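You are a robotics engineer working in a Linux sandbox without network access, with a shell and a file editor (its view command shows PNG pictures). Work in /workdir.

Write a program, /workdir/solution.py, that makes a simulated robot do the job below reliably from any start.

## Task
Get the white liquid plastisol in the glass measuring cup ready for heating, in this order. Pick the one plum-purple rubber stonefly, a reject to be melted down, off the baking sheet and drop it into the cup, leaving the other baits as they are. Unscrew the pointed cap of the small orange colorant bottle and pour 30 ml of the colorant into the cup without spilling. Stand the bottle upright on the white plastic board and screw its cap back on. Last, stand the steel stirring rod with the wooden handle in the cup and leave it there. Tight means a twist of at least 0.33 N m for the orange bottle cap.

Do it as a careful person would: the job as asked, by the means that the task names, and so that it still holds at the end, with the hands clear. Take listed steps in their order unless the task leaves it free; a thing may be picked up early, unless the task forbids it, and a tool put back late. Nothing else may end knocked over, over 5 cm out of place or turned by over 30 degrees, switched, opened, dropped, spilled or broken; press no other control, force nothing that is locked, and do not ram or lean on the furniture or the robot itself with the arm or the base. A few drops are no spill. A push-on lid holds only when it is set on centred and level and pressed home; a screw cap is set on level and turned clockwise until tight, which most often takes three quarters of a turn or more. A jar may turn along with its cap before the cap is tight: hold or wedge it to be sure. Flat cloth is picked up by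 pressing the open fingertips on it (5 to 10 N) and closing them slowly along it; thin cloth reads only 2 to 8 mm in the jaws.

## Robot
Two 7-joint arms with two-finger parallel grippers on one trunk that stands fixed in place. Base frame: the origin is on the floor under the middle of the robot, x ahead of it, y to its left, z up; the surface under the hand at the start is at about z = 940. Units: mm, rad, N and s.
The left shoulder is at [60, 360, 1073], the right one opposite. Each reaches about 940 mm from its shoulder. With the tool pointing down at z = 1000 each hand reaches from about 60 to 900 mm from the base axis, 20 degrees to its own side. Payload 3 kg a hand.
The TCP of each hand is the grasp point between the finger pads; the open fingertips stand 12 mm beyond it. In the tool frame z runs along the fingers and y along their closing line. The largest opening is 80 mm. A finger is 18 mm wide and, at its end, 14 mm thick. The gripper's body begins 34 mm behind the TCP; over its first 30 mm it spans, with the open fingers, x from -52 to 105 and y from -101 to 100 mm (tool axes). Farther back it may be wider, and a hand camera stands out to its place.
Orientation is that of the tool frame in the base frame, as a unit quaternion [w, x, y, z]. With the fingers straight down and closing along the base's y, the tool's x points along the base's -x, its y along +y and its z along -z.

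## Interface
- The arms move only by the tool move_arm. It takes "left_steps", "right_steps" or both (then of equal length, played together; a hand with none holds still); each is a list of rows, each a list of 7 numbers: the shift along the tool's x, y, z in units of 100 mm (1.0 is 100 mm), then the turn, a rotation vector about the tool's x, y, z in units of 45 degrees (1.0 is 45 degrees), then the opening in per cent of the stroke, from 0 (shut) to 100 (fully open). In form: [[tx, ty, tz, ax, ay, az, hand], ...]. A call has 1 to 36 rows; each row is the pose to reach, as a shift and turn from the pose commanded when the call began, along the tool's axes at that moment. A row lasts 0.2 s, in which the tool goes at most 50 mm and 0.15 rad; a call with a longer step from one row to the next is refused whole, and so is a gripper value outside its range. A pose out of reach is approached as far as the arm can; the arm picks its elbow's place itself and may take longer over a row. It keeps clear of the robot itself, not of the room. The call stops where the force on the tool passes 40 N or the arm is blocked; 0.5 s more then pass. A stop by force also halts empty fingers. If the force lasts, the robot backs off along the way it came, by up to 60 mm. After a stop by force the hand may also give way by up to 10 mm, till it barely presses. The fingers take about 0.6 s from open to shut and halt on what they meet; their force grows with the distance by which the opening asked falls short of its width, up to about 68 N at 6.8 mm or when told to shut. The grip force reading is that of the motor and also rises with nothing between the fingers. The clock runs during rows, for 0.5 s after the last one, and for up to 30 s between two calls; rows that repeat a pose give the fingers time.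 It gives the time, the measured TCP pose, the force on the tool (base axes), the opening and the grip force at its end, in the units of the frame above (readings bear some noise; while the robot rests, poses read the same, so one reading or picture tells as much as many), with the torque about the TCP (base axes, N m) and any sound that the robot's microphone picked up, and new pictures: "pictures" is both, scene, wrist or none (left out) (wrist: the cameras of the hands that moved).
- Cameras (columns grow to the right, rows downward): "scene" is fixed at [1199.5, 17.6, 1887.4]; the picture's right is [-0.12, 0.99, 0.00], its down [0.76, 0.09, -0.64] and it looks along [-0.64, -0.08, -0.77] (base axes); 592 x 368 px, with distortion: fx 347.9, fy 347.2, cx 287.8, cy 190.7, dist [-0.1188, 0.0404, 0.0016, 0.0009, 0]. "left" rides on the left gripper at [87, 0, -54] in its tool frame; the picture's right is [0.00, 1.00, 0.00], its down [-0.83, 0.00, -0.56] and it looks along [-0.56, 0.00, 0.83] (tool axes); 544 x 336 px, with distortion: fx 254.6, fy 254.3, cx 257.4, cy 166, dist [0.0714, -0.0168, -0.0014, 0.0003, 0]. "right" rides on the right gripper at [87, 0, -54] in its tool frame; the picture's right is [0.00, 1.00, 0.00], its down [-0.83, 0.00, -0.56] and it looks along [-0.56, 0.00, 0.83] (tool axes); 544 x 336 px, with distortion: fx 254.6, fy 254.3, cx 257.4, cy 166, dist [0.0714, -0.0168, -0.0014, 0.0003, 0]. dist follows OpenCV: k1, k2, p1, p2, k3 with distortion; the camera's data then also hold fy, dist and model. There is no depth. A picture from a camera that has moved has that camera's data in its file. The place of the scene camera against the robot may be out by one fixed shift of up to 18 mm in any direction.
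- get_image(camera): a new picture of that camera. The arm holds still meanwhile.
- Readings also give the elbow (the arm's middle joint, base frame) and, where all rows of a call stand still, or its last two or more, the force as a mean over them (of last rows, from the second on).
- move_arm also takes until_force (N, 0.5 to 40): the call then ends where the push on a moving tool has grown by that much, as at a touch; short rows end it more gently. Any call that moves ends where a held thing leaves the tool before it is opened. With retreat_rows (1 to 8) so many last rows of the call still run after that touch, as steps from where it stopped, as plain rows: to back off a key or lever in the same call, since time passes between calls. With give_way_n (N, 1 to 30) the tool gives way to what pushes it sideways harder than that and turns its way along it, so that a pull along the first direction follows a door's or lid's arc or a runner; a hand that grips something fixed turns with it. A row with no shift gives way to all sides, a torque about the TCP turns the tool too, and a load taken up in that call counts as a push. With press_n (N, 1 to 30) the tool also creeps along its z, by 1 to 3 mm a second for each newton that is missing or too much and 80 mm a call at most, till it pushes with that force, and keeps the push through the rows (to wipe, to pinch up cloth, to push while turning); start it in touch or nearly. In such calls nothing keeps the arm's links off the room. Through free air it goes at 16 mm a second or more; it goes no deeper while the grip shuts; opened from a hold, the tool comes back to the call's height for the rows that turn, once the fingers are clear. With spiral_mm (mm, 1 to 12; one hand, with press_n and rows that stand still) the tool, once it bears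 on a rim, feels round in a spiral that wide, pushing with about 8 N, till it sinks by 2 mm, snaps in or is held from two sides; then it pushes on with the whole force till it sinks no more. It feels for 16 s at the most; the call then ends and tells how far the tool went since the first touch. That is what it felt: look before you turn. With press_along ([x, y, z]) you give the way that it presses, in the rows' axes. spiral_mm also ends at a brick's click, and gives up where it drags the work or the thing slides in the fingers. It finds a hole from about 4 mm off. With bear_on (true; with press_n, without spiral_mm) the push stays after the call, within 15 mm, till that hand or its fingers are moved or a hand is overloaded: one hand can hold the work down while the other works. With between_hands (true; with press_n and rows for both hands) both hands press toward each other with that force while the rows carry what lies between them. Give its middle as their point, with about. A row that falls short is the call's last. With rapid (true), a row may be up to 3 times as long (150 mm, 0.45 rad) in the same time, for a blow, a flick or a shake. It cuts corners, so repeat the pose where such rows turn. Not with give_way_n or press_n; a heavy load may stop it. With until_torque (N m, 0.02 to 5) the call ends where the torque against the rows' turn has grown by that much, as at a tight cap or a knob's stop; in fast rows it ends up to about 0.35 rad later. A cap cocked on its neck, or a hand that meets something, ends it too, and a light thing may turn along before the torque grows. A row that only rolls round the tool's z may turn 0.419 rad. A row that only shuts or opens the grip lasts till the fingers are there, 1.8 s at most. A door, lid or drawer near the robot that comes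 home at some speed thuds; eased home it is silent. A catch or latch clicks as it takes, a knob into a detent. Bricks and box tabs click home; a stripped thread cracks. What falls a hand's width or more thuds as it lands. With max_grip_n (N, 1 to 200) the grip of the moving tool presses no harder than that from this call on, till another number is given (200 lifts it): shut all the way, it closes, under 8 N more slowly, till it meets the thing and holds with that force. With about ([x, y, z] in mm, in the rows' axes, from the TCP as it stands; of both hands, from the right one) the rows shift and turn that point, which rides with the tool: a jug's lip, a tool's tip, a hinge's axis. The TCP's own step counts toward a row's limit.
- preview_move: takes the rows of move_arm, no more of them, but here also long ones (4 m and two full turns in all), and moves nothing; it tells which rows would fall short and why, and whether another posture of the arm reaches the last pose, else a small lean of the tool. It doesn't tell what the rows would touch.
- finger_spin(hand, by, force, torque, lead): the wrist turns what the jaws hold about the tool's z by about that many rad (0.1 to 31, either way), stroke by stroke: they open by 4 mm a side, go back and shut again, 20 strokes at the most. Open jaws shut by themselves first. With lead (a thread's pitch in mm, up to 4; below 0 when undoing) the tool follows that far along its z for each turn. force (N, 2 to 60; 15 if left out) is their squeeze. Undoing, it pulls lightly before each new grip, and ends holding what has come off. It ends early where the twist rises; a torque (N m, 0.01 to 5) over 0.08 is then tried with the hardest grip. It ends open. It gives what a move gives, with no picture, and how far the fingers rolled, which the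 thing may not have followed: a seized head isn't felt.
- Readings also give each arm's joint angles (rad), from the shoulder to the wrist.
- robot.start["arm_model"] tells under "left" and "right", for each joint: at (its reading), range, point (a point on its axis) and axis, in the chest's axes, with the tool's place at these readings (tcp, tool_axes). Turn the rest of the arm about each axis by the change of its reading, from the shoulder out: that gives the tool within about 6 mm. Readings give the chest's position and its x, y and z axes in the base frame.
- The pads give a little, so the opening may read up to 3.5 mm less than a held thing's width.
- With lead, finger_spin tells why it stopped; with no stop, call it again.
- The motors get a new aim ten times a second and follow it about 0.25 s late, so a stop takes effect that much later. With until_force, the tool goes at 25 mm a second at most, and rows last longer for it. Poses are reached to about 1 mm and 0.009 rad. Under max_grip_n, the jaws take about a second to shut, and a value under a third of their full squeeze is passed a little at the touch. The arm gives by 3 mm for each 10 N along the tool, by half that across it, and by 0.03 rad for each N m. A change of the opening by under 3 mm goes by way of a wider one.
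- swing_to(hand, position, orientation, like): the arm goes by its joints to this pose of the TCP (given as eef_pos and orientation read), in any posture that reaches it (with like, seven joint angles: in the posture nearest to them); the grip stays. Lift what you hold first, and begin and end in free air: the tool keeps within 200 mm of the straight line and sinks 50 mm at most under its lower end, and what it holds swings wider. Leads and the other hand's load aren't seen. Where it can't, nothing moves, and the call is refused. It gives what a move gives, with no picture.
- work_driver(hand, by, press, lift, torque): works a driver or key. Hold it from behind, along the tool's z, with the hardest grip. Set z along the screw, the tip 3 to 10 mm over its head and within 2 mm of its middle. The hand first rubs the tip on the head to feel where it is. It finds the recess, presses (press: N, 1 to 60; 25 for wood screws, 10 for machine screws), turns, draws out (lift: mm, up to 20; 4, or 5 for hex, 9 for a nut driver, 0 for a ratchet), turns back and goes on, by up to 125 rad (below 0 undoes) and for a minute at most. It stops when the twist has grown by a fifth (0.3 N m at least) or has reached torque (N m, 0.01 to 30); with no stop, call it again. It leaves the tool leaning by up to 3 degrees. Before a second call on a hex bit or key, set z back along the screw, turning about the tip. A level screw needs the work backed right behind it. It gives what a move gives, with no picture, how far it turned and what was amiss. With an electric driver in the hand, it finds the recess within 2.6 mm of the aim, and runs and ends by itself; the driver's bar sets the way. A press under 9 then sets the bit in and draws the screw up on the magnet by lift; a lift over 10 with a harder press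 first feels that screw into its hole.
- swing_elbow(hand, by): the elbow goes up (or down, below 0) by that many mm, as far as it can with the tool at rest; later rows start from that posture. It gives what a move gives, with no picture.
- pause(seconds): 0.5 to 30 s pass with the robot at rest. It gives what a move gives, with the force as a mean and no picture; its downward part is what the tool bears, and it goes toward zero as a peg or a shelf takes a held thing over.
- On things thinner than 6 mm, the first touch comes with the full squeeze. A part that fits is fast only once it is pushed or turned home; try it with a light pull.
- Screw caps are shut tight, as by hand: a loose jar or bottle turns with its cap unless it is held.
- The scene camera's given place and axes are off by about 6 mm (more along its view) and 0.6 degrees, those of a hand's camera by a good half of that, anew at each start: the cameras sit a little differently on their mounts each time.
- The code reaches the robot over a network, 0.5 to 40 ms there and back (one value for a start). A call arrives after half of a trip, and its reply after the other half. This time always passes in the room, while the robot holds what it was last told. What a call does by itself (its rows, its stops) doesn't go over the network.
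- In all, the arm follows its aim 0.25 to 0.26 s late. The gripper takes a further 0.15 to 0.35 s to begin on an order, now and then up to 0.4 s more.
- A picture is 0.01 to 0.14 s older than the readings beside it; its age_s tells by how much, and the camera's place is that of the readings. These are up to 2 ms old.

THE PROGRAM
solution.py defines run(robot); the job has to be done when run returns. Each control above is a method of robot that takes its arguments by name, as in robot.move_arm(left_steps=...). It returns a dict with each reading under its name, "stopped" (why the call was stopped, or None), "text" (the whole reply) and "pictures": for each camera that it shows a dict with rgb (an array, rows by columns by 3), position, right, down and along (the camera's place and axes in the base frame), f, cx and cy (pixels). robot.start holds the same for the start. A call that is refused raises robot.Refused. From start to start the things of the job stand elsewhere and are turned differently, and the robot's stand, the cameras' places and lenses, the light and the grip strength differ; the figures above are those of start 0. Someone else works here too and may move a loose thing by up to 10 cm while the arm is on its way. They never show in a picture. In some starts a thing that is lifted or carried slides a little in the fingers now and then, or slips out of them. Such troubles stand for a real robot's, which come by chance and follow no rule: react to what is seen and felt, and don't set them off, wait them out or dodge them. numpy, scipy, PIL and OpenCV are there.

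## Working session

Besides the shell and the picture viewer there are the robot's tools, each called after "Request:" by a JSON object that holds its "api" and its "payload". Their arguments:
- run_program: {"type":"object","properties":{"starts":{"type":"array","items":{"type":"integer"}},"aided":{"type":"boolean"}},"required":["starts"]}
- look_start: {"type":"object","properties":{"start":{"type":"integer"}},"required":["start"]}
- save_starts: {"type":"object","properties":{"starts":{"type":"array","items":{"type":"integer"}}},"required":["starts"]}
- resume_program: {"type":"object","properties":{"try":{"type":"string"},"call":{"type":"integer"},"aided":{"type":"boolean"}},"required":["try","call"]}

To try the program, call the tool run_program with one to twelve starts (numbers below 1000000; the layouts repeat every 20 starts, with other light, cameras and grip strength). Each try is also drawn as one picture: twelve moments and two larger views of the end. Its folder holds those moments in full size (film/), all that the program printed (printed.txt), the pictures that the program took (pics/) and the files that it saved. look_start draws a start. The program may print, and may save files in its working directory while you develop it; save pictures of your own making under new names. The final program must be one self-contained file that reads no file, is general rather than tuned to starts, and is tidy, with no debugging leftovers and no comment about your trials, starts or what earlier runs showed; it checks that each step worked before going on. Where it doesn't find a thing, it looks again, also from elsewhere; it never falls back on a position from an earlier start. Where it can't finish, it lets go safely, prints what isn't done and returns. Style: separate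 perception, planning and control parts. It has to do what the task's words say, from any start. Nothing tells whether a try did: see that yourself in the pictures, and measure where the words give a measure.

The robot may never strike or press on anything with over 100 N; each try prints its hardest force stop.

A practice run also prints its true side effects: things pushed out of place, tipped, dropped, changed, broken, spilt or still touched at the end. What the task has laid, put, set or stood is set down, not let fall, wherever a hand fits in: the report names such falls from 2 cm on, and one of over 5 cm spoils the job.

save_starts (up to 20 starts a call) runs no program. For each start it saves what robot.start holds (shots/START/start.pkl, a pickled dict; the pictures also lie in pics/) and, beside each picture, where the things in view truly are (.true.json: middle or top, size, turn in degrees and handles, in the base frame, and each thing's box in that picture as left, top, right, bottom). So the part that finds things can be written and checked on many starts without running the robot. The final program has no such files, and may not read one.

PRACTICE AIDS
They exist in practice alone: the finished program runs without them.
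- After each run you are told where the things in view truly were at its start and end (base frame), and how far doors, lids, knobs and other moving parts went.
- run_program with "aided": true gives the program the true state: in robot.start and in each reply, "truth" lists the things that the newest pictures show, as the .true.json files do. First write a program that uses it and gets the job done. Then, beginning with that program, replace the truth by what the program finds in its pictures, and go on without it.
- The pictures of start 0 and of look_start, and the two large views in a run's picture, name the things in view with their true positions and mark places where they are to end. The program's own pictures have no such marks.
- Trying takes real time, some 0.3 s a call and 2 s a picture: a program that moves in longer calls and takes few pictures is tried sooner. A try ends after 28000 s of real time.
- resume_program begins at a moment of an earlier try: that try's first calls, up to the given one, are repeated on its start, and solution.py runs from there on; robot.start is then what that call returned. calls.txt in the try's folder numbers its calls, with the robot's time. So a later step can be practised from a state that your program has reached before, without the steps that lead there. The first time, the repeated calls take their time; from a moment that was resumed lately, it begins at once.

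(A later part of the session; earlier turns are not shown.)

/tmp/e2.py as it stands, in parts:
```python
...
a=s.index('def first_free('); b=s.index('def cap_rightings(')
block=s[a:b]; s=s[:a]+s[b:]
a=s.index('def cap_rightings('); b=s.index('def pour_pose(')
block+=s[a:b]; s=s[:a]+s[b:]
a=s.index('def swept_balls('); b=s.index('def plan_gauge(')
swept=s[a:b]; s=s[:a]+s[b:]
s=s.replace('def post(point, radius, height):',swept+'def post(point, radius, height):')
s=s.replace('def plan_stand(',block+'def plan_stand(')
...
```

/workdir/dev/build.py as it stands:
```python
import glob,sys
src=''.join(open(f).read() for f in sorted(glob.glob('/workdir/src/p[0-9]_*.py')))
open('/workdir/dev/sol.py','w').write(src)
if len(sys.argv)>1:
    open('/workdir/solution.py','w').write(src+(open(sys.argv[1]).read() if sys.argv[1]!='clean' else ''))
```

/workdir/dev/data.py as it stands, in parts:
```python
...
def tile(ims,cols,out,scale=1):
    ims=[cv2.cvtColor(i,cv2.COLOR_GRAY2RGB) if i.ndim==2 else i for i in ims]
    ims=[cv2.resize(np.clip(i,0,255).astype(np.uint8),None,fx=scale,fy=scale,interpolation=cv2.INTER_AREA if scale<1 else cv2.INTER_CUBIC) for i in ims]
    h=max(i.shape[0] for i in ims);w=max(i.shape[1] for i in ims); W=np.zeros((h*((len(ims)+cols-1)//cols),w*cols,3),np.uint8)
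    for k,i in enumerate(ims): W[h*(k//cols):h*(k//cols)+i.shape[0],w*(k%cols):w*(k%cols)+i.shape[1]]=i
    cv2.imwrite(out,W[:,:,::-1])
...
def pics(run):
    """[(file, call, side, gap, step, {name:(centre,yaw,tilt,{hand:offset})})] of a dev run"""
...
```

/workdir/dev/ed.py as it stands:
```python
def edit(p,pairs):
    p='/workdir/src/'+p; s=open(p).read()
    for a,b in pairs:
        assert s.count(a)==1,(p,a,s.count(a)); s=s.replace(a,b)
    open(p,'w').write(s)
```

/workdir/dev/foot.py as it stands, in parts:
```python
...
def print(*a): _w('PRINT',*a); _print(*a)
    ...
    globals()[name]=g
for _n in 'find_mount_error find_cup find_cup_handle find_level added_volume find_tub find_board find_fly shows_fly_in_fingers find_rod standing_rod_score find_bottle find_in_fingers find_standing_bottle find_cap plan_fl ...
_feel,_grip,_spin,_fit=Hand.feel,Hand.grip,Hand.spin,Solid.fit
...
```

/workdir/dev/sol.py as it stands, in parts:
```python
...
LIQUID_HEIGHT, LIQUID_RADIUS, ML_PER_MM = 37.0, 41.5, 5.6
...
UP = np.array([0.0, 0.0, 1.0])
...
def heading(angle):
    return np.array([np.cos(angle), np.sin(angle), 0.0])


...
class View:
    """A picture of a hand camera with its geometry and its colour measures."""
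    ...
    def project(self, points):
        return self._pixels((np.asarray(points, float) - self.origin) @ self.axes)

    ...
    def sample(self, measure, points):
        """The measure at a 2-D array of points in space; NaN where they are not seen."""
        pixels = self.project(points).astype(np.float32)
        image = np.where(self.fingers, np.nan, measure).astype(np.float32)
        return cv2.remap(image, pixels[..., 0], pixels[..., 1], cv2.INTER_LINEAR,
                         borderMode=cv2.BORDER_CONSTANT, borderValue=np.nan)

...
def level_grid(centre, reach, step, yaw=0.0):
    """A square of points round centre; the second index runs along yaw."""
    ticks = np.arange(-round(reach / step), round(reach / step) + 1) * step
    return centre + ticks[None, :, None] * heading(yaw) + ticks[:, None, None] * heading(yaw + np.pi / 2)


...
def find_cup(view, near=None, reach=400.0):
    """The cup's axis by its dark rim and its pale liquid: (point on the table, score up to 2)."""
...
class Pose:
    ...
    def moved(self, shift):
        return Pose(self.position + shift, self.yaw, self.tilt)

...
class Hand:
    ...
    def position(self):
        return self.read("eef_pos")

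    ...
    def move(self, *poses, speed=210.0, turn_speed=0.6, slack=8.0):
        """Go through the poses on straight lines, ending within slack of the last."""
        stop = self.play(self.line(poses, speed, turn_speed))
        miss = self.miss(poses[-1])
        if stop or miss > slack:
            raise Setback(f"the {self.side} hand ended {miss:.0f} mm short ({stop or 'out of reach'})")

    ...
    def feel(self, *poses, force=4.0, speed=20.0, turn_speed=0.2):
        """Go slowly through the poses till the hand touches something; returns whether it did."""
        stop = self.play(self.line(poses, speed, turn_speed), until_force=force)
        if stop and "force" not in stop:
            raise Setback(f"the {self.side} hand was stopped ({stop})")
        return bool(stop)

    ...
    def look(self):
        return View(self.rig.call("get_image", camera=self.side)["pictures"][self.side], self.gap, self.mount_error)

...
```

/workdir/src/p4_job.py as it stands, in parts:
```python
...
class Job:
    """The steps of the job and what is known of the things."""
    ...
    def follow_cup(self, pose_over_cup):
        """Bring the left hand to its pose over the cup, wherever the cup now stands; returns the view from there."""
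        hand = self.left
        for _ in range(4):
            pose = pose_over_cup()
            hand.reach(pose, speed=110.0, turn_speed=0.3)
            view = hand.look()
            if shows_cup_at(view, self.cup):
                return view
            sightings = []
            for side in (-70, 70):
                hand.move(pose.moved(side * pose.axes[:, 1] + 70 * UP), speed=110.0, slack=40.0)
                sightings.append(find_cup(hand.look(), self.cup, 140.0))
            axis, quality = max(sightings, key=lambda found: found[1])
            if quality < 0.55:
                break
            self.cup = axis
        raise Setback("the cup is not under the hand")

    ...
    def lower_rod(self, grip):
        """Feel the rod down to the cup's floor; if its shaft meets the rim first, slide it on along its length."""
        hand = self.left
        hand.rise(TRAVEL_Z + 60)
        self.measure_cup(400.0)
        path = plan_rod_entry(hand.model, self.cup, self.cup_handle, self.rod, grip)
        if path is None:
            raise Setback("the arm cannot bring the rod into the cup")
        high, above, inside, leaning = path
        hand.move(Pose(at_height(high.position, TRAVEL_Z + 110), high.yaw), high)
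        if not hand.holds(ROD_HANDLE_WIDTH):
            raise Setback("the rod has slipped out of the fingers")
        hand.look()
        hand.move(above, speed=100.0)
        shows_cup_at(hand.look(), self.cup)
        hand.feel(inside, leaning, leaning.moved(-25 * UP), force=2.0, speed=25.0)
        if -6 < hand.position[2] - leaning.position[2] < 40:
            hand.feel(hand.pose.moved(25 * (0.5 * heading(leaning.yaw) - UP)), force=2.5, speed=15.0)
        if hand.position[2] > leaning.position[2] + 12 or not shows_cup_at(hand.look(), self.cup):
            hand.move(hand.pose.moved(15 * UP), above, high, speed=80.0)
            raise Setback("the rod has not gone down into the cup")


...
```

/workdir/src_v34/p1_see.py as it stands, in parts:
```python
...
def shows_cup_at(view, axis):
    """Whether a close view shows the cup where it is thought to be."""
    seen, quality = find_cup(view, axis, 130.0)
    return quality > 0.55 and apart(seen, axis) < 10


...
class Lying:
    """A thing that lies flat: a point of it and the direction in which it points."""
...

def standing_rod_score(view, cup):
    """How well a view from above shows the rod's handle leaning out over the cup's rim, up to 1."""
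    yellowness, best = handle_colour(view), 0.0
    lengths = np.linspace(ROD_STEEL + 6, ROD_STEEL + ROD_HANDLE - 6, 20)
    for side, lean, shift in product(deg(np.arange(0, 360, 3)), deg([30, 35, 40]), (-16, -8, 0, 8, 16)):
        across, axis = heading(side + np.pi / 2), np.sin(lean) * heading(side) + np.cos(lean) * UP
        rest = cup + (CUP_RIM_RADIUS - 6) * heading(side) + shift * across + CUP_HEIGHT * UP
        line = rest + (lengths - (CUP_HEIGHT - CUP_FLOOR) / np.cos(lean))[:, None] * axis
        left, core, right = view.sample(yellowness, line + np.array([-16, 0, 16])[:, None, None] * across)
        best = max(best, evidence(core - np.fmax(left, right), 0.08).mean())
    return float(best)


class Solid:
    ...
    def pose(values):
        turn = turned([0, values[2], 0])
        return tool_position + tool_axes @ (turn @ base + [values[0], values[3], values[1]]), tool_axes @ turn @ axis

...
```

```bash
cd /workdir; cat dev/data.py | head -50; cat > /tmp/v.py <<'E'
import sys,json; sys.path.insert(0,'/workdir/dev')
from sol import *
from PIL import Image
def load(run,n,gap=17):
    j=json.load(open(f'/workdir/runs/{run}/pics/{n}_left.json')); j['rgb']=np.array(Image.open(f'/workdir/runs/{run}/pics/{n}_left.png').convert('RGB'))
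    return j
import pickle
d,h,r,n=pickle.load(open('/workdir/runs/034_start219/state_stand_rod.pkl','rb'))
o=Image.new('RGB',(1088,336*2))
for i,n in enumerate((284,286,290,297)):
    j=load('038_start219',n); 
    if i==0: print([k for k in j])
    v=View(j,17,h['left'][0]); im=j['rgb'].copy(); cup=np.array([420,26.3,940.])
    for R,z in ((53,116),(41.5,37)):
        for p in v.project([cup+R*heading(a)+z*UP for a in np.arange(0,6.28,.1)]): cv2.circle(im,tuple(p.astype(int).tolist()),1,(255,0,0),-1)
    print(find_cup(v,cup,130.),find_cup(v,cup,20.))
    o.paste(Image.fromarray(im),((i%2)*544,(i//2)*336))
o.save('/tmp/a.png')
E
python3 /tmp/v.py
```

```text
import json,glob,os,numpy as np,cv2
def load(f):
    f=f[:-4] if f.endswith('.png') else f
    d=json.load(open(f+'.json')); d['rgb']=cv2.imread(f+'.png')[:,:,::-1].copy(); return d
def layout(s):
    T={}
    for c in ['scene','left','right']:
        for t in json.load(open(f'/workdir/shots/{s%20}/pics/000_{c}.true.json'))['things']: T[t['name']]=t
    return T
def u(a): a=np.radians(a); return np.array([np.cos(a),np.sin(a)])
def cupc(T): t=T['measuring cup']; return np.array(t['centre'][:2])+21.7*u(t["yaw"])
SURV=[21,23,25,28,31,33]
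def surv(s):
    f=sorted(glob.glob(f'/workdir/runs/008_start{s}/pics/*.png')); L=[x for x in f if 'left' in x]; R=[x for x in f if 'right' in x]
    return dict(cl=L[1],cr=R[1],sheet=L[2],board=R[2],fly=L[3],b0=R[3],b1=R[4],cup=L[4],rod=L[5])
def tile(ims,cols,out,scale=1):
    ims=[cv2.cvtColor(i,cv2.COLOR_GRAY2RGB) if i.ndim==2 else i for i in ims]
    ims=[cv2.resize(np.clip(i,0,255).astype(np.uint8),None,fx=scale,fy=scale,interpolation=cv2.INTER_AREA if scale<1 else cv2.INTER_CUBIC) for i in ims]
    h=max(i.shape[0] for i in ims);w=max(i.shape[1] for i in ims); W=np.zeros((h*((len(ims)+cols-1)//cols),w*cols,3),np.uint8)
    for k,i in enumerate(ims): W[h*(k//cols):h*(k//cols)+i.shape[0],w*(k%cols):w*(k%cols)+i.shape[1]]=i
    cv2.imwrite(out,W[:,:,::-1])
S2=[22,24,26,27,32,33]
def surv2(s):
    f=sorted(glob.glob(f'/workdir/runs/011_start{s}/pics/*.png')); return [x for x in f if 'left' in x],[x for x in f if 'right' in x]
def tool_of(p):
    import sol
    u_,_,v=np.linalg.svd(np.column_stack([p['right'],p['down'],p['along']])); u2,_,v2=np.linalg.svd(sol.CAMERA_AXES_IN_TOOL)
    R=u_@v@(u2@v2).T; return np.array(p['position'])-R@sol.CAMERA_IN_TOOL,R
class Dbg:
    def __init__(s): s.ims=[]
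    def __call__(s,*a):
        if hasattr(a[0],'rgb'):
            v,rays,res,out=a; im=cv2.resize(np.clip(v.rgb,0,255).astype(np.uint8),None,fx=2,fy=2); px=v.project(v.origin+rays*100)
            for p in out: im[int(p[1]*2+1),int(p[0]*2+1)]=(255,255,0)
            for p,r in zip(px,res): cv2.circle(im,(int(p[0]*2+1),int(p[1]*2+1)),1,(0,255,255) if abs(r)<1.2 else (255,0,255),-1)
            s.ims.append(im)
        else: print(' ',*a,end=' ')
import re,pickle
def pics(run):
    """[(file, call, side, gap, step, {name:(centre,yaw,tilt,{hand:offset})})] of a dev run"""
    files=[f for f in sorted(glob.glob(f'/workdir/runs/{run}/pics/*.png')) if not os.path.basename(f).startswith('000')]
    out=[];step=None
    for l in open(f'/workdir/runs/{run}/log.txt'):
        if '=== step' in l: step=l.split()[-1]
        m=re.match(r'\[(\d+) .*?\]\s+pic (\w+) gap ([\d.-]+) ?(.*)',l)
        if not m: continue
        T={}
        for e in m.group(4).split(' | '):
            k=re.match(r'(\w+) \[(.*?)\] y(-?\d+) t(-?\d+)(.*)',e)
            if k: T[k.group(1)]=(np.array(k.group(2).split(),float),int(k.group(3)),int(k.group(4)),{h:np.array(v.split(),float) for h,v in re.findall(r'([lr])\[(.*?)\]',k.group(5))})
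['position', 'right', 'down', 'along', 'f', 'cx', 'cy', 'fy', 'dist', 'model', 'age_s', 'rgb']
(array([ 322.5, -100.2,  940. ]), 0.624115831474605) (array([429. ,  29.3, 940. ]), 0.059444663929532536)
(array([ 315. , -104.2,  940. ]), 0.6094956763413857) (array([415. ,  15.3, 940. ]), 0.08429585876078313)
(array([317. , -66.7, 940. ]), 0.3975471258242247) (array([419. ,  26.3, 940. ]), 0.0343021578189879)
(array([319. , -99.7, 940. ]), 0.5887597887617604) (array([415. ,   5.3, 940. ]), 0.09541846952665442)
```

View /tmp/a.png

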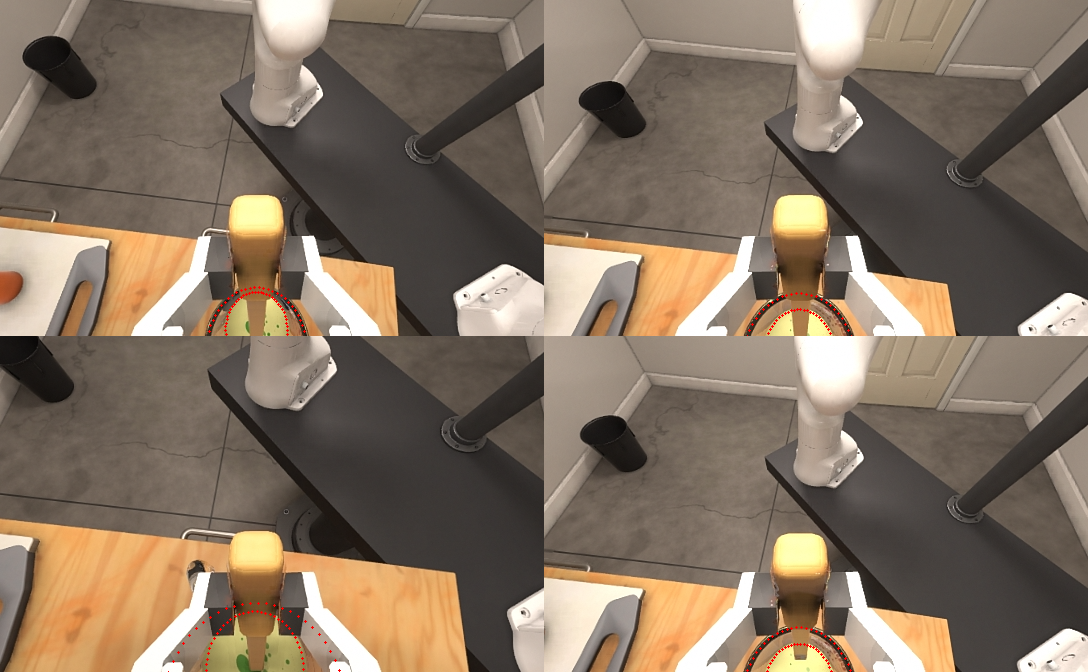

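```bash
cd /workdir; cat > /tmp/v2.py <<'E'
import sys,json,glob; sys.path.insert(0,'/workdir/dev')
from sol import *
import data,pickle,re
d,h,r,n=pickle.load(open('/workdir/runs/034_start219/state_stand_rod.pkl','rb'))
cup=np.array([420,26.3,940.])
for f in sorted(glob.glob('/workdir/runs/038_start219/pics/*_left.png')):
    j=data.load(f)
    if j['position'][2]>1215 or np.hypot(j['position'][0]-420,j['position'][1]-26)>150: continue
    v=View(j,17,h['left'][0])
    red=v.sample(v.redness,level_grid(cup+LIQUID_HEIGHT*UP,28,2)); ok=np.isfinite(red)
    print(f[-12:],j['position'],ok.sum(),np.percentile(red[ok],[10,25,50,75,90]).round(2),np.mean(red[ok]<0.08).round(2), 'wood',np.percentile(v.redness[250:330,20:120],[1,10,50]).round(2))
# liquid colour after pouring in other runs
for run in sorted(glob.glob('/workdir/runs/03[34]_*')):
    run=run.split('/')[-1]
    try: P=data.pics(run)
    except Exception as e: continue
    for p in P:
        if p[4]=='stand_rod' and 'cup' in p[5]:
            v=View(data.load(p[0]),p[3],np.zeros(6)); c,q=find_cup(v)
            red=v.sample(v.redness,level_grid(c+LIQUID_HEIGHT*UP,24,2)); print(run,q.__round__(2),np.nanpercentile(red,[10,50,90]).round(2)); break
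E
python3 /tmp/v2.py
```

```text
033_start200 1.75 [-0.22 -0.04 -0.03]
033_start213 1.36 [-0.34 -0.05 -0.03]
033_start219 1.55 [-0.29 -0.07 -0.04]
034_start203 1.58 [-0.26 -0.02 -0.01]
034_start204 1.41 [-0.34 -0.04 -0.04]
034_start205 1.72 [-0.26 -0.06 -0.06]
034_start207 1.4 [-0.27 -0.05 -0.04]
034_start209 1.62 [-0.3  -0.05 -0.04]
034_start210 1.59 [-0.26 -0.05  0.  ]
034_start215 1.67 [-0.27 -0.04 -0.04]
034_start219 1.62 [-0.32 -0.11 -0.05]
```

```bash
cd /workdir; sed -i 's/j\[.position.\]\[2\]>1215 or/j["position"][2]>1250 or/; /^# liquid/,$d' /tmp/v2.py; python3 /tmp/v2.py; python3 -c "
import json;print(json.load(open('/workdir/runs/038_start219/pics/290_left.json'))['position'])"
```

```text
245_left.png [452.5, -67.6, 1224.1] 841 [-0.31 -0.12 -0.09 -0.05 -0.05] 1.0 wood [-0.27 -0.11 -0.04]
249_left.png [450.5, -69.6, 1227.5] 841 [-0.31 -0.08 -0.06 -0.05 -0.05] 1.0 wood [-0.27 -0.08 -0.04]
290_left.png [380.3, -23.5, 1229.3] 192 [-0.05  0.14  0.19  0.2   0.21] 0.21 wood [0.07 0.16 0.21]
333_left.png [372.4, -37.6, 1218.9] 125 [0.12 0.18 0.18 0.2  0.21] 0.09 wood [0.15 0.16 0.21]
343_left.png [372.5, -35.6, 1220.7] 148 [0.1  0.17 0.19 0.2  0.21] 0.09 wood [0.14 0.16 0.21]
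373_left.png [372.9, -34.8, 1217.9] 137 [0.13 0.17 0.18 0.2  0.21] 0.09 wood [0.15 0.17 0.22]
383_left.png [373.0, -35.2, 1220.6] 136 [0.09 0.18 0.18 0.2  0.21] 0.07 wood [0.14 0.16 0.21]
416_left.png [367.9, -38.4, 1226.9] 136 [0.13 0.18 0.19 0.2  0.2 ] 0.07 wood [0.07 0.16 0.21]
426_left.png [367.7, -38.6, 1227.9] 131 [0.07 0.18 0.19 0.2  0.2 ] 0.11 wood [0.08 0.16 0.21]
459_left.png [358.3, -51.2, 1238.5] 248 [-0.06 -0.03  0.2   0.21  0.21] 0.34 wood [-0.04  0.1   0.2 ]
502_left.png [359.5, -51.9, 1231.3] 224 [-0.    0.16  0.2   0.2   0.21] 0.18 wood [-0.04  0.13  0.2 ]
511_left.png [361.5, -51.0, 1230.8] 236 [0.01 0.16 0.2  0.2  0.21] 0.16 wood [-0.03  0.16  0.2 ]
541_left.png [358.5, -51.1, 1230.0] 225 [0.02 0.17 0.2  0.21 0.21] 0.15 wood [-0.03  0.16  0.21]
550_left.png [359.8, -50.3, 1230.7] 225 [0.02 0.17 0.2  0.21 0.21] 0.15 wood [-0.03  0.16  0.21]
[380.3, -23.5, 1229.3]
```

```bash
cd /workdir; cat > /tmp/v2.py <<'E'
import sys,json,glob; sys.path.insert(0,'/workdir/dev')
from sol import *
import data,pickle,re
ims=[]
for n in (269,282,284,286,290,333,343,416,459,502,541):
    j=data.load('/workdir/runs/038_start219/pics/%d_left.png'%n)
    v=View(j,17,np.zeros(6)); column,row=v.matrix[:2,2].astype(int)
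    m=((v.yellowness>0.15)&(v.redness<0.06))
    print(n,m[row+110:,column-50:column].sum(),m[row+110:,column:column+50].sum())
    ims+= [j['rgb'][200:,150:370],(m*255)[200:,150:370].astype(np.uint8)]
data.tile(ims,6,'/tmp/a.png')
for run in sorted(glob.glob('/workdir/runs/03[34]_*')):
    run=run.split('/')[-1]
    P=data.pics(run)
    for p in P:
        if p[4]=='stand_rod' and 'cup' in p[5]:
            v=View(data.load(p[0]),p[3],np.zeros(6)); c,q=find_cup(v)
            red=v.sample(v.yellowness,level_grid(c+LIQUID_HEIGHT*UP,24,2)); print(run,q.__round__(2),np.nanpercentile(red,[10,30,50,90]).round(2)); break
E
python3 /tmp/v2.py
```

```text
269 0 0
282 0 0
284 797 809
286 570 466
290 1625 1528
333 1133 1188
343 1312 1274
416 1158 1016
459 1652 1515
502 1413 1479
541 1476 1378
033_start200 1.75 [-0.01  0.04  0.21  0.4 ]
033_start213 1.36 [0.1  0.32 0.34 0.62]
033_start219 1.55 [0.04 0.34 0.35 0.58]
034_start203 1.58 [0.14 0.18 0.22 0.49]
034_start204 1.41 [0.29 0.31 0.31 0.6 ]
034_start205 1.72 [0.12 0.3  0.33 0.56]
034_start207 1.4 [0.21 0.29 0.31 0.56]
034_start209 1.62 [0.08 0.31 0.32 0.6 ]
034_start210 1.59 [-0.01  0.32  0.33  0.52]
034_start215 1.67 [0.01 0.32 0.33 0.59]
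034_start219 1.62 [0.   0.35 0.36 0.6 ]
```

View /tmp/a.png

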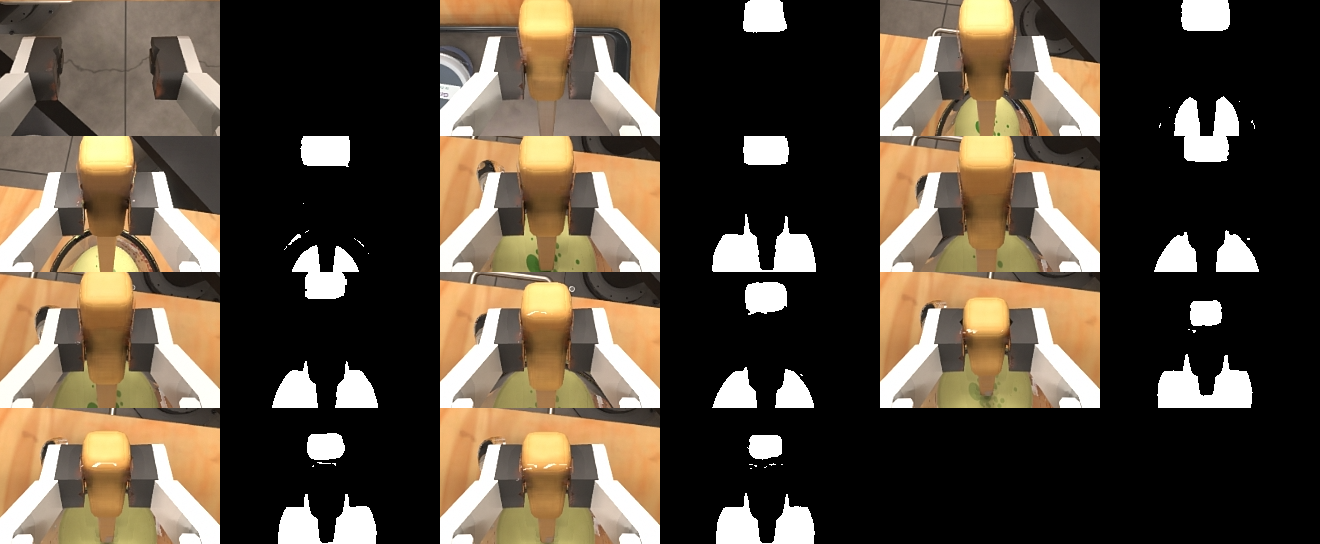

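```bash
cd /workdir; python3 - <<'E'
import json,glob,numpy as np
A=[]
for f in glob.glob('runs/*/pics/000_left.json')+glob.glob('shots/*/pics/000_left.json'):
    j=json.load(open(f)); A.append((j['f'],j['fy'],j['cx'],j['cy'],j['dist'][0],(336-j['cy'])/j['fy']))
A=np.unique(np.array(A),axis=0); print(len(A),A.min(0),A.max(0))
import sys; sys.path.insert(0,'dev')
from ed import edit
edit('p4_job.py',[
('''        hand.look()
        hand.move(above, speed=100.0)
        shows_cup_at(hand.look(), self.cup)
''','''        hand.move(above, speed=100.0)
'''),
('''        if -6 < hand.position[2] - leaning.position[2] < 40:
            hand.feel(hand.pose.moved(25 * (0.5 * heading(leaning.yaw) - UP)), force=2.5, speed=15.0)
        if hand.position[2] > leaning.position[2] + 12 or not shows_cup_at(hand.look(), self.cup):
''','''        for slant in (0.5, -0.5):
            if -6 < hand.position[2] - leaning.position[2] < 40:
                hand.feel(hand.pose.moved(25 * (slant * heading(leaning.yaw) - UP)), force=2.5, speed=15.0)
        if hand.position[2] > leaning.position[2] + 20 or not shows_liquid_round_rod(hand.look()):
'''),
('''"""Feel the rod down to the cup's floor; if its shaft meets the rim first, slide it on along its length."""''',
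 '''"""Feel the rod down to the cup's floor; if it meets the rim or the wall first, slide it on at a slant."""'''),
])
edit('p1_see.py',[
('''def standing_rod_score(view, cup):''','''def shows_liquid_round_rod(view):
    """Whether the tinted liquid is seen on both sides of the held rod, at the foot of the picture."""
    column, row = view.matrix[:2, 2].astype(int)
    liquid = ((view.yellowness > 0.13) & (view.redness < 0.07))[row + 110:]
    return min(liquid[:, column - 50:column].sum(), liquid[:, column:column + 50].sum()) > 80


def standing_rod_score(view, cup):'''),
])
E
cat > dev/conf.py <<'E'
_RESUME=('034_start219','stand_rod')
Job.recall=lambda self,*a: Lying(np.array([454.,-70.5,948]),1.21)
_persist=persist
def persist(step,tries=4): return _persist(step,min(tries,2))
E
sed -i "s/standing_rod_score find_bottle/standing_rod_score shows_liquid_round_rod find_bottle/" dev/foot.py; python3 dev/build.py dev/foot.py; python3 dev/names.py
```

```text
1 [2.5460000e+02 2.5430000e+02 2.5740000e+02 1.6600000e+02 7.1400000e-02
 6.6850177e-01] [2.5460000e+02 2.5430000e+02 2.5740000e+02 1.6600000e+02 7.1400000e-02
 6.6850177e-01]
attr? self STEP 443
attr? self STEP 444
attr? self MARGIN 443
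attr? self MARGIN 444
attr? self MARGIN 444
attr? self STEP 456
attr? self STEP 456
attr? self MARGIN 456
lines 1866 longest 124
```

Request:
{"api": "resume_program", "payload": {"try": "034_start219", "call": 203, "aided": true}}

```text
start 219: the program ran to its end; ended at 585 s after 50 calls; force stops 0; side effects: none; picture: runs/039_start219/film.png
truly, at the start (base frame, mm): plum stonefly middle [704.0, 218.0, 947.0], turned 37.0 degrees; measuring cup middle [418.0, 5.0, 998.0], turned 82.0 degrees; orange colorant bottle middle [558.0, -97.0, 1003.0], turned -94.0 degrees; white board top [742.0, -262.0, 950.0], turned -45.0 degrees; stirring rod middle [440.0, 170.0, 948.0], turned 128.0 degrees; orange bottle cap middle [558.0, -97.0, 1080.0], turned -94.0 degrees; tub lid middle [703.0, 90.0, 999.0], turned -45.0 degrees
truly, at the end (base frame, mm): measuring cup middle [418.0, 5.0, 998.0], turned 82.0 degrees; orange colorant bottle middle [677.0, -241.0, 1014.0], turned -74.0 degrees; white board top [742.0, -262.0, 950.0], turned -45.0 degrees; stirring rod middle [398.0, 0.0, 1035.0], turned 44.0 degrees
truly, parts that move: hook drawer slides from 0 (shut) to 300 (open) mm: 0 at the start, 0 to 0 on the way, 0 at the end; tool drawer slides from 0 (shut) to 300 (open) mm: 0 at the start, 0 to 0 on the way, 0 at the end
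Done.
```

```bash
cd /workdir; tail -14 runs/039_start219/log.txt | cut -c1-200; python3 - <<'E'
import json,glob,numpy as np
A=[]
for d in glob.glob('runs/*/pics'):
    fs=glob.glob(d+'/*_left.json')
    if fs:
        j=json.load(open(fs[0])); A.append((j['f'],j['fy'],j['cx'],j['cy'],j['dist'][0],(336-j['cy'])/j['fy']))
A=np.unique(np.array(A),axis=0); np.set_printoptions(suppress=True); print(len(A),A.min(0),A.max(0))
E
: > dev/conf.py; python3 dev/build.py clean; cp -r src src_v39
```

```text
[203 553s 144]   feel left False [ 510.2 -147.1  954.8] to end [ 0.15  0.58 -0.2 ] F [-0.5 -0.2 -0.2]
[204 557s 152]   grip left (0.0, 8.0) 18.0
[205 558s 155]   grip left (0.0,) 17.4
[208 562s 164]   pic left gap 17.4 cup [418   5 998] y82 t0 | bottle [ 677 -241 1014] y-74 t0 | board [ 742 -262  950] y-45 t0 | rod [ 500  113 1205] y47 t33 l[-77.1  -0.4  17.8]
[208 562s 164]   find_cup [array([420.07,  26.18, 940.  ]), 1.8]
[208 562s 164]   find_cup_handle 4.57
[211 574s 192]   ! move_arm ["stopped in row 31 (left hand): the force on the tool changed by as much as was asked; the commanded pose now lies on the row's line, as far along as t"]
[211 574s 192]   feel left True [ 380.6  -25.6 1121.3] to end [ 0.51  1.09 18.87] F [ 0.3 -0.2 -0.3]
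[212 574s 194]   pic left gap 16.7 cup [418   5 998] y82 t0 | bottle [ 677 -241 1014] y-74 t0 | board [ 742 -262  950] y-45 t0 | rod [ 399   -2 1047] y52 t63 l[-77.1  -0.3  21.8] | cap [ 694 -279  959
[212 574s 194]   shows_liquid_round_rod True
[213 575s 197]   grip left (34.0,) 33.9
[218 581s 206]   pic left gap 33.9 cup [418   5 998] y82 t0 | bottle [ 677 -241 1014] y-74 t0 | board [ 742 -262  950] y-45 t0 | rod [ 398    0 1035] y44 t51
[218 581s 207]   standing_rod_score 0.99
[219 585s 212] PRINT Done.
1 [254.6        254.3        257.4        166.           0.0714
   0.66850177] [254.6        254.3        257.4        166.           0.0714
   0.66850177]
```

Request:
{"api": "run_program", "payload": {"starts": [221,222,226,228,231,232,234,236,237,238], "aided": false}}

```text
start 221: the program ran to its end; ended at 449 s after 201 calls; force stops 0; side effects: none; picture: runs/040_start221/film.png
truly, at the start (base frame, mm): plum stonefly middle [704.0, 218.0, 947.0], turned 37.0 degrees; measuring cup middle [424.0, -29.0, 998.0], turned 36.0 degrees; orange colorant bottle middle [469.0, -141.0, 1003.0], turned -59.0 degrees; white board top [743.0, -261.0, 950.0], turned -45.0 degrees; stirring rod middle [374.0, 94.0, 948.0], turned -146.0 degrees; orange bottle cap middle [469.0, -141.0, 1080.0], turned -59.0 degrees; tub lid middle [703.0, 91.0, 999.0], turned -45.0 degrees; plastisol puck middle [703.0, 91.0, 967.0], turned -45.0 degrees; bait tub middle [703.0, 91.0, 974.0], turned -45.0 degrees; baking sheet middle [752.0, 195.0, 952.0], turned -43.0 degrees; black stonefly middle [640.0, 357.0, 947.0], turned 10.0 degrees; brown stonefly middle [725.0, 324.0, 947.0], turned 105.0 degrees; brown stonefly middle [701.0, 359.0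, 947.0], turned 125.0 degrees; amber grub middle [771.0, 81.0, 949.0]; black stonefly middle [659.0, 393.0, 947.0], turned 5.0 degrees; lime stonefly middle [815.0, 240.0, 948.0]
truly, at the end (base frame, mm): measuring cup middle [424.0, -29.0, 998.0], turned 36.0 degrees; orange colorant bottle middle [697.0, -260.0, 1014.0], turned -49.0 degrees; white board top [743.0, -261.0, 950.0], turned -45.0 degrees; stirring rod middle [416.0, -41.0, 1035.0], turned 48.0 degrees; brown stonefly middle [701.0, 359.0, 947.0], turned 125.0 degrees; brown stonefly middle [725.0, 324.0, 947.0], turned 105.0 degrees
truly, parts that move: hook drawer slides from 0 (shut) to 300 (open) mm: 0 at the start, 0 to 0 on the way, 0 at the end; tool drawer slides from 0 (shut) to 300 (open) mm: 0 at the start, 0 to 0 on the way, 0 at the end
The level in the cup has risen by 18.7 ml in all.
The level in the cup has risen by 31.6 ml in all.
Done.

start 222: the program ran to its end; ended at 474 s after 202 calls; force stops 0; side effects: none; picture: runs/040_start222/film.png
truly, at the start (base frame, mm): plum stonefly middle [704.0, 218.0, 947.0], turned 37.0 degrees; measuring cup middle [371.0, -8.0, 998.0], turned 136.0 degrees; orange colorant bottle middle [503.0, -105.0, 1003.0], turned 68.0 degrees; white board top [742.0, -262.0, 950.0], turned -45.0 degrees; stirring rod middle [317.0, 143.0, 948.0], turned -115.0 degrees; orange bottle cap middle [503.0, -105.0, 1080.0], turned 68.0 degrees; tub lid middle [703.0, 90.0, 999.0], turned -45.0 degrees
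truly, at the end (base frame, mm): measuring cup middle [371.0, -8.0, 998.0], turned 136.0 degrees; orange colorant bottle middle [661.0, -226.0, 1014.0], turned 91.0 degrees; white board top [743.0, -262.0, 950.0], turned -45.0 degrees; stirring rod middle [331.0, -17.0, 1035.0], turned 42.0 degrees; black stonefly middle [640.0, 356.0, 947.0], turned 10.0 degrees; brown stonefly middle [701.0, 359.0, 947.0], turned 125.0 degrees; brown stonefly middle [725.0, 324.0, 947.0], turned 105.0 degrees
truly, parts that move: hook drawer slides from 0 (shut) to 300 (open) mm: 0 at the start, 0 to 0 on the way, 0 at the end; tool drawer slides from 0 (shut) to 300 (open) mm: 0 at the start, 0 to 0 on the way, 0 at the end
Trying again: the cap has not come off.
The level in the cup has risen by 21.9 ml in all.
The level in the cup cannot be read; by the pouring time 30 ml have run.
Done.

start 226: the program ran to its end; ended at 471 s after 219 calls; force stops 0; side effects: none; picture: runs/040_start226/film.png
truly, at the start (base frame, mm): plum stonefly middle [704.0, 218.0, 947.0], turned 37.0 degrees; measuring cup middle [406.0, 34.0, 998.0], turned -154.0 degrees; orange colorant bottle middle [556.0, -117.0, 1003.0], turned -140.0 degrees; white board top [742.0, -262.0, 950.0], turned -45.0 degrees; stirring rod middle [314.0, 139.0, 948.0], turned 48.0 degrees; orange bottle cap middle [556.0, -117.0, 1080.0], turned -140.0 degrees; tub lid middle [703.0, 90.0, 999.0], turned -45.0 degrees; plastisol puck middle [703.0, 90.0, 967.0], turned -45.0 degrees; bait tub middle [703.0, 90.0, 974.0], turned -45.0 degrees; baking sheet middle [752.0, 195.0, 952.0], turned -43.0 degrees; black stonefly middle [640.0, 356.0, 947.0], turned 10.0 degrees; amber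 grub middle [771.0, 81.0, 949.0]; brown stonefly middle [725.0, 324.0, 947.0], turned 105.0 degrees; brown stonefly middle [701.0, 359.0, 947.0], turned 125.0 degrees; black stonefly middle [659.0, 393.0, 947.0], turned 5.0 degrees; olive grub middle [796.0, 95.0, 949.0], turned -43.0 degrees
truly, at the end (base frame, mm): measuring cup middle [406.0, 34.0, 998.0], turned -154.0 degrees; orange colorant bottle middle [658.0, -226.0, 1014.0], turned -132.0 degrees; white board top [742.0, -262.0, 950.0], turned -45.0 degrees; stirring rod middle [369.0, -3.0, 1035.0], turned 58.0 degrees
truly, parts that move: hook drawer slides from 0 (shut) to 300 (open) mm: 0 at the start, 0 to 0 on the way, 0 at the end; tool drawer slides from 0 (shut) to 300 (open) mm: 0 at the start, 0 to 0 on the way, 0 at the end
The level in the cup has risen by 19.2 ml in all.
The level in the cup has risen by 30.5 ml in all.
Done.

start 228: the program ran to its end; ended at 295 s after 139 calls; force stops 0; side effects: none; picture: runs/040_start228/film.png
truly, at the start (base frame, mm): plum stonefly middle [704.0, 218.0, 947.0], turned 37.0 degrees; measuring cup middle [419.0, -43.0, 998.0], turned 144.0 degrees; orange colorant bottle middle [522.0, 28.0, 1003.0], turned 8.0 degrees; white board top [742.0, -262.0, 950.0], turned -45.0 degrees; stirring rod middle [327.0, 93.0, 948.0], turned -109.0 degrees; orange bottle cap middle [522.0, 28.0, 1080.0], turned 8.0 degrees
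truly, at the end (base frame, mm): measuring cup middle [419.0, -43.0, 998.0], turned 144.0 degrees; orange colorant bottle middle [697.0, -263.0, 1014.0], turned 24.0 degrees; white board top [742.0, -262.0, 950.0], turned -45.0 degrees; stirring rod middle [327.0, 93.0, 948.0], turned -109.0 degrees; black stonefly middle [640.0, 356.0, 947.0], turned 10.0 degrees; black stonefly middle [659.0, 393.0, 947.0], turned 5.0 degrees; brown stonefly middle [701.0, 359.0, 947.0], turned 125.0 degrees; brown stonefly middle [725.0, 324.0, 947.0], turned 105.0 degrees
truly, parts that move: hook drawer slides from 0 (shut) to 300 (open) mm: 0 at the start, 0 to 0 on the way, 0 at the end; tool drawer slides from 0 (shut) to 300 (open) mm: 0 at the start, 0 to 0 on the way, 0 at the end
The level in the cup has risen by 20.5 ml in all.
The level in the cup has risen by 28.9 ml in all.
Trying again: the cap cannot be gripped where it is.
Trying again: the cap cannot be gripped where it is.
Trying again: the cap cannot be gripped where it is.
Not done: standing the bottle on the board; screwing the cap on; standing the rod in the cup. Reason: the cap cannot be gripped where it is.

start 231: the program ran to its end; ended at 477 s after 217 calls; force stops 0; side effects: none; picture: runs/040_start231/film.png
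truly, at the start (base frame, mm): plum stonefly middle [704.0, 218.0, 947.0], turned 37.0 degrees; measuring cup middle [416.0, 110.0, 998.0], turned -142.0 degrees; orange colorant bottle middle [380.0, -40.0, 1003.0], turned 120.0 degrees; white board top [742.0, -262.0, 950.0], turned -45.0 degrees; stirring rod middle [388.0, 251.0, 948.0], turned 39.0 degrees; orange bottle cap middle [380.0, -40.0, 1080.0], turned 120.0 degrees; tub lid middle [703.0, 90.0, 999.0], turned -45.0 degrees
truly, at the end (base frame, mm): measuring cup middle [416.0, 110.0, 998.0], turned -142.0 degrees; orange colorant bottle middle [658.0, -221.0, 1014.0], turned 139.0 degrees; white board top [742.0, -262.0, 950.0], turned -45.0 degrees; stirring rod middle [387.0, 66.0, 1035.0], turned 68.0 degrees; black stonefly middle [640.0, 356.0, 947.0], turned 10.0 degrees; black stonefly middle [659.0, 393.0, 947.0], turned 5.0 degrees; brown stonefly middle [701.0, 359.0, 947.0], turned 125.0 degrees; brown stonefly middle [725.0, 324.0, 947.0], turned 105.0 degrees
truly, parts that move: hook drawer slides from 0 (shut) to 300 (open) mm: 0 at the start, 0 to 0 on the way, 0 at the end; tool drawer slides from 0 (shut) to 300 (open) mm: 0 at the start, 0 to 0 on the way, 0 at the end
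The level in the cup has risen by 19.9 ml in all.
The level in the cup cannot be read; by the pouring time 30 ml have run.
Done.

start 232: the program ran to its end; ended at 491 s after 239 calls; force stops 0; side effects: none; picture: runs/040_start232/film.png
truly, at the start (base frame, mm): plum stonefly middle [704.0, 289.0, 947.0], turned 37.0 degrees; measuring cup middle [496.0, 117.0, 998.0], turned -41.0 degrees; orange colorant bottle middle [378.0, 76.0, 1003.0], turned 151.0 degrees; white board top [742.0, -191.0, 950.0], turned -45.0 degrees; stirring rod middle [307.0, 186.0, 948.0], turned 63.0 degrees; orange bottle cap middle [378.0, 76.0, 1080.0], turned 151.0 degrees
truly, at the end (base frame, mm): measuring cup middle [496.0, 117.0, 998.0], turned -41.0 degrees; orange colorant bottle middle [675.0, -213.0, 1014.0], turned 149.0 degrees; white board top [742.0, -191.0, 950.0], turned -45.0 degrees; stirring rod middle [498.0, 73.0, 1035.0], turned 68.0 degrees; black stonefly middle [640.0, 427.0, 947.0], turned 10.0 degrees; black stonefly middle [659.0, 463.0, 947.0], turned 5.0 degrees; brown stonefly middle [701.0, 430.0, 947.0], turned 125.0 degrees; tub lid middle [703.0, 161.0, 999.0], turned -45.0 degrees; brown stonefly middle [725.0, 394.0, 947.0], turned 105.0 degrees; bait tub middle [703.0, 161.0, 974.0], turned -45.0 degrees
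truly, parts that move: tool drawer slides from 0 (shut) to 300 (open) mm: 0 at the start, 0 to 0 on the way, 0 at the end; hook drawer slides from 0 (shut) to 300 (open) mm: 0 at the start, 0 to 0 on the way, 0 at the end
The level in the cup has risen by 22.6 ml in all.
The level in the cup has risen by 31.2 ml in all.
Trying again: the left hand ended 92 mm short (stopped in row 7 (left hand): the held thing left the tool; the commanded pose is now the measured one).
Trying again: the rod has slipped out of the fingers.
Trying again: the rod is not where it was.
Done.

start 234: the program ran to its end; ended at 422 s after 208 calls; force stops 0; side effects: none; picture: runs/040_start234/film.png
truly, at the start (base frame, mm): plum stonefly middle [704.0, 289.0, 947.0], turned 37.0 degrees; measuring cup middle [435.0, 144.0, 998.0], turned 125.0 degrees; orange colorant bottle middle [506.0, -76.0, 1003.0], turned 147.0 degrees; white board top [742.0, -191.0, 950.0], turned -45.0 degrees; stirring rod middle [339.0, 211.0, 948.0], turned 45.0 degrees; orange bottle cap middle [506.0, -76.0, 1080.0], turned 147.0 degrees; tub lid middle [703.0, 161.0, 999.0], turned -45.0 degrees
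truly, at the end (base frame, mm): measuring cup middle [435.0, 144.0, 998.0], turned 125.0 degrees; orange colorant bottle middle [676.0, -171.0, 1014.0], turned 165.0 degrees; white board top [742.0, -191.0, 950.0], turned -45.0 degrees; stirring rod middle [410.0, 129.0, 1035.0], turned 66.0 degrees; black stonefly middle [640.0, 427.0, 947.0], turned 10.0 degrees; black stonefly middle [659.0, 463.0, 947.0], turned 5.0 degrees; brown stonefly middle [701.0, 430.0, 947.0], turned 125.0 degrees; tub lid middle [703.0, 161.0, 999.0], turned -45.0 degrees; brown stonefly middle [725.0, 394.0, 947.0], turned 105.0 degrees; bait tub middle [703.0, 161.0, 974.0], turned -45.0 degrees
truly, parts that move: tool drawer slides from 0 (shut) to 300 (open) mm: 0 at the start, 0 to 0 on the way, 0 at the end; hook drawer slides from 0 (shut) to 300 (open) mm: 0 at the start, 0 to 0 on the way, 0 at the end
The level in the cup has risen by 22.2 ml in all.
The level in the cup has risen by 30.3 ml in all.
Done.

start 236: the program ran to its end; ended at 436 s after 200 calls; force stops 0; side effects: none; picture: runs/040_start236/film.png
truly, at the start (base frame, mm): plum stonefly middle [704.0, 218.0, 947.0], turned 37.0 degrees; measuring cup middle [432.0, 41.0, 998.0], turned -121.0 degrees; orange colorant bottle middle [548.0, -40.0, 1003.0], turned 8.0 degrees; white board top [743.0, -261.0, 950.0], turned -45.0 degrees; stirring rod middle [338.0, 141.0, 948.0], turned 45.0 degrees; orange bottle cap middle [548.0, -40.0, 1080.0], turned 8.0 degrees; plastic board middle [743.0, -261.0, 945.0], turned -45.0 degrees
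truly, at the end (base frame, mm): measuring cup middle [432.0, 41.0, 998.0], turned -121.0 degrees; orange colorant bottle middle [671.0, -237.0, 1014.0], turned 28.0 degrees; white board top [743.0, -261.0, 950.0], turned -45.0 degrees; stirring rod middle [390.0, 14.0, 1035.0], turned 17.0 degrees; black stonefly middle [640.0, 357.0, 947.0], turned 10.0 degrees; black stonefly middle [659.0, 393.0, 947.0], turned 5.0 degrees
truly, parts that move: hook drawer slides from 0 (shut) to 300 (open) mm: 0 at the start, 0 to 0 on the way, 0 at the end; tool drawer slides from 0 (shut) to 300 (open) mm: 0 at the start, 0 to 0 on the way, 0 at the end
The level in the cup has risen by 19.6 ml in all.
The level in the cup has risen by 32.0 ml in all.
Done.

start 237: the program ran to its end; ended at 422 s after 194 calls; force stops 0; side effects: none; picture: runs/040_start237/film.png
truly, at the start (base frame, mm): plum stonefly middle [704.0, 218.0, 947.0], turned 37.0 degrees; measuring cup middle [415.0, -13.0, 998.0], turned -78.0 degrees; orange colorant bottle middle [589.0, 26.0, 1003.0], turned -53.0 degrees; white board top [742.0, -262.0, 950.0], turned -45.0 degrees; stirring rod middle [339.0, 141.0, 948.0], turned 45.0 degrees; orange bottle cap middle [589.0, 26.0, 1080.0], turned -53.0 degrees; tub lid middle [703.0, 90.0, 999.0], turned -45.0 degrees; black stonefly middle [640.0, 356.0, 947.0], turned 10.0 degrees; plastisol puck middle [703.0, 90.0, 967.0], turned -45.0 degrees; bait tub middle [703.0, 90.0, 974.0], turned -45.0 degrees; plastic board middle [742.0, -262.0, 945.0], turned -45.0 degrees; black stonefly middle [659.0, 393.0, 947.0], turned 5.0 degrees; brown stonefly middle [701.0, 359.0, 947.0], turned 125.0 degrees; brown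 stonefly middle [725.0, 324.0, 947.0], turned 105.0 degrees; baking sheet middle [752.0, 195.0, 952.0], turned -43.0 degrees
truly, at the end (base frame, mm): measuring cup middle [415.0, -13.0, 998.0], turned -78.0 degrees; orange colorant bottle middle [698.0, -259.0, 1014.0], turned -49.0 degrees; white board top [742.0, -262.0, 950.0], turned -45.0 degrees; stirring rod middle [393.0, -56.0, 1036.0], turned 52.0 degrees; black stonefly middle [640.0, 356.0, 947.0], turned 10.0 degrees; black stonefly middle [659.0, 393.0, 947.0], turned 5.0 degrees; brown stonefly middle [701.0, 359.0, 947.0], turned 125.0 degrees; brown stonefly middle [725.0, 324.0, 947.0], turned 105.0 degrees
truly, parts that move: hook drawer slides from 0 (shut) to 300 (open) mm: 0 at the start, 0 to 0 on the way, 0 at the end; tool drawer slides from 0 (shut) to 300 (open) mm: 0 at the start, 0 to 0 on the way, 0 at the end
The level in the cup has risen by 20.9 ml in all.
The level in the cup has risen by 28.7 ml in all.
Done.

start 238: the program ran to its end; ended at 261 s after 125 calls; force stops 0; side effects: none; picture: runs/040_start238/film.png
truly, at the start (base frame, mm): plum stonefly middle [739.0, 183.0, 947.0], turned 37.0 degrees; measuring cup middle [482.0, 10.0, 998.0], turned -38.0 degrees; orange colorant bottle middle [563.0, -104.0, 1003.0], turned 141.0 degrees; white board top [778.0, -297.0, 950.0], turned -45.0 degrees; stirring rod middle [374.0, 105.0, 948.0], turned 45.0 degrees; orange bottle cap middle [563.0, -104.0, 1080.0], turned 141.0 degrees; tub lid middle [738.0, 55.0, 999.0], turned -45.0 degrees; plastisol puck middle [738.0, 55.0, 967.0], turned -45.0 degrees; bait tub middle [738.0, 55.0, 974.0], turned -45.0 degrees
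truly, at the end (base frame, mm): measuring cup middle [482.0, 10.0, 998.0], turned -38.0 degrees; orange colorant bottle middle [685.0, -298.0, 1014.0], turned 152.0 degrees; white board top [778.0, -297.0, 950.0], turned -45.0 degrees; stirring rod middle [374.0, 105.0, 948.0], turned 45.0 degrees; black stonefly middle [675.0, 321.0, 947.0], turned 10.0 degrees
truly, parts that move: hook drawer slides from 0 (shut) to 300 (open) mm: 0 at the start, 0 to 0 on the way, 0 at the end; tool drawer slides from 0 (shut) to 300 (open) mm: 0 at the start, 0 to 0 on the way, 0 at the end
Trying again: the cap cannot be gripped where it is.
Trying again: the cap cannot be gripped where it is.
Trying again: the cap cannot be gripped where it is.
Not done: unscrewing the cap; pouring the colorant; standing the bottle on the board; screwing the cap on; standing the rod in the cup. Reason: the cap cannot be gripped where it is.
```

```bash
cd /workdir; for s in 228 238; do ls runs/040_start$s/pics | grep png | tr '\n' ' '; echo; done; python3 - <<'E'
import sys,glob; sys.path.insert(0,'dev')
import data
ims=[]
for s in (228,238):
    fs=sorted(glob.glob(f'runs/040_start{s}/pics/*right.png'))[-6:]
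    print(fs)
    ims+=[data.load(f)['rgb'] for f in fs]
data.tile(ims,3,'/tmp/a.png',0.8)
E
```

```text
000_left.png 000_right.png 000_scene.png 003_right.png 006_right.png 008_right.png 011_right.png 016_left.png 018_left.png 021_left.png 023_left.png 026_left.png 033_left.png 035_left.png 046_left.png 050_left.png 055_left.png 061_left.png 067_right.png 073_right.png 077_right.png 116_right.png 120_left.png 125_left.png 130_right.png 131_left.png 134_right.png 138_right.png 144_right.png 146_right.png 148_right.png 151_right.png 
000_left.png 000_right.png 000_scene.png 003_right.png 006_right.png 008_right.png 011_right.png 016_left.png 018_left.png 021_left.png 023_left.png 026_left.png 033_left.png 039_left.png 043_left.png 056_left.png 060_left.png 066_left.png 072_left.png 079_right.png 082_right.png 086_right.png 128_right.png 130_right.png 133_right.png 135_right.png 
['runs/040_start228/pics/134_right.png', 'runs/040_start228/pics/138_right.png', 'runs/040_start228/pics/144_right.png', 'runs/040_start228/pics/146_right.png', 'runs/040_start228/pics/148_right.png', 'runs/040_start228/pics/151_right.png']
['runs/040_start238/pics/082_right.png', 'runs/040_start238/pics/086_right.png', 'runs/040_start238/pics/128_right.png', 'runs/040_start238/pics/130_right.png', 'runs/040_start238/pics/133_right.png', 'runs/040_start238/pics/135_right.png']
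```

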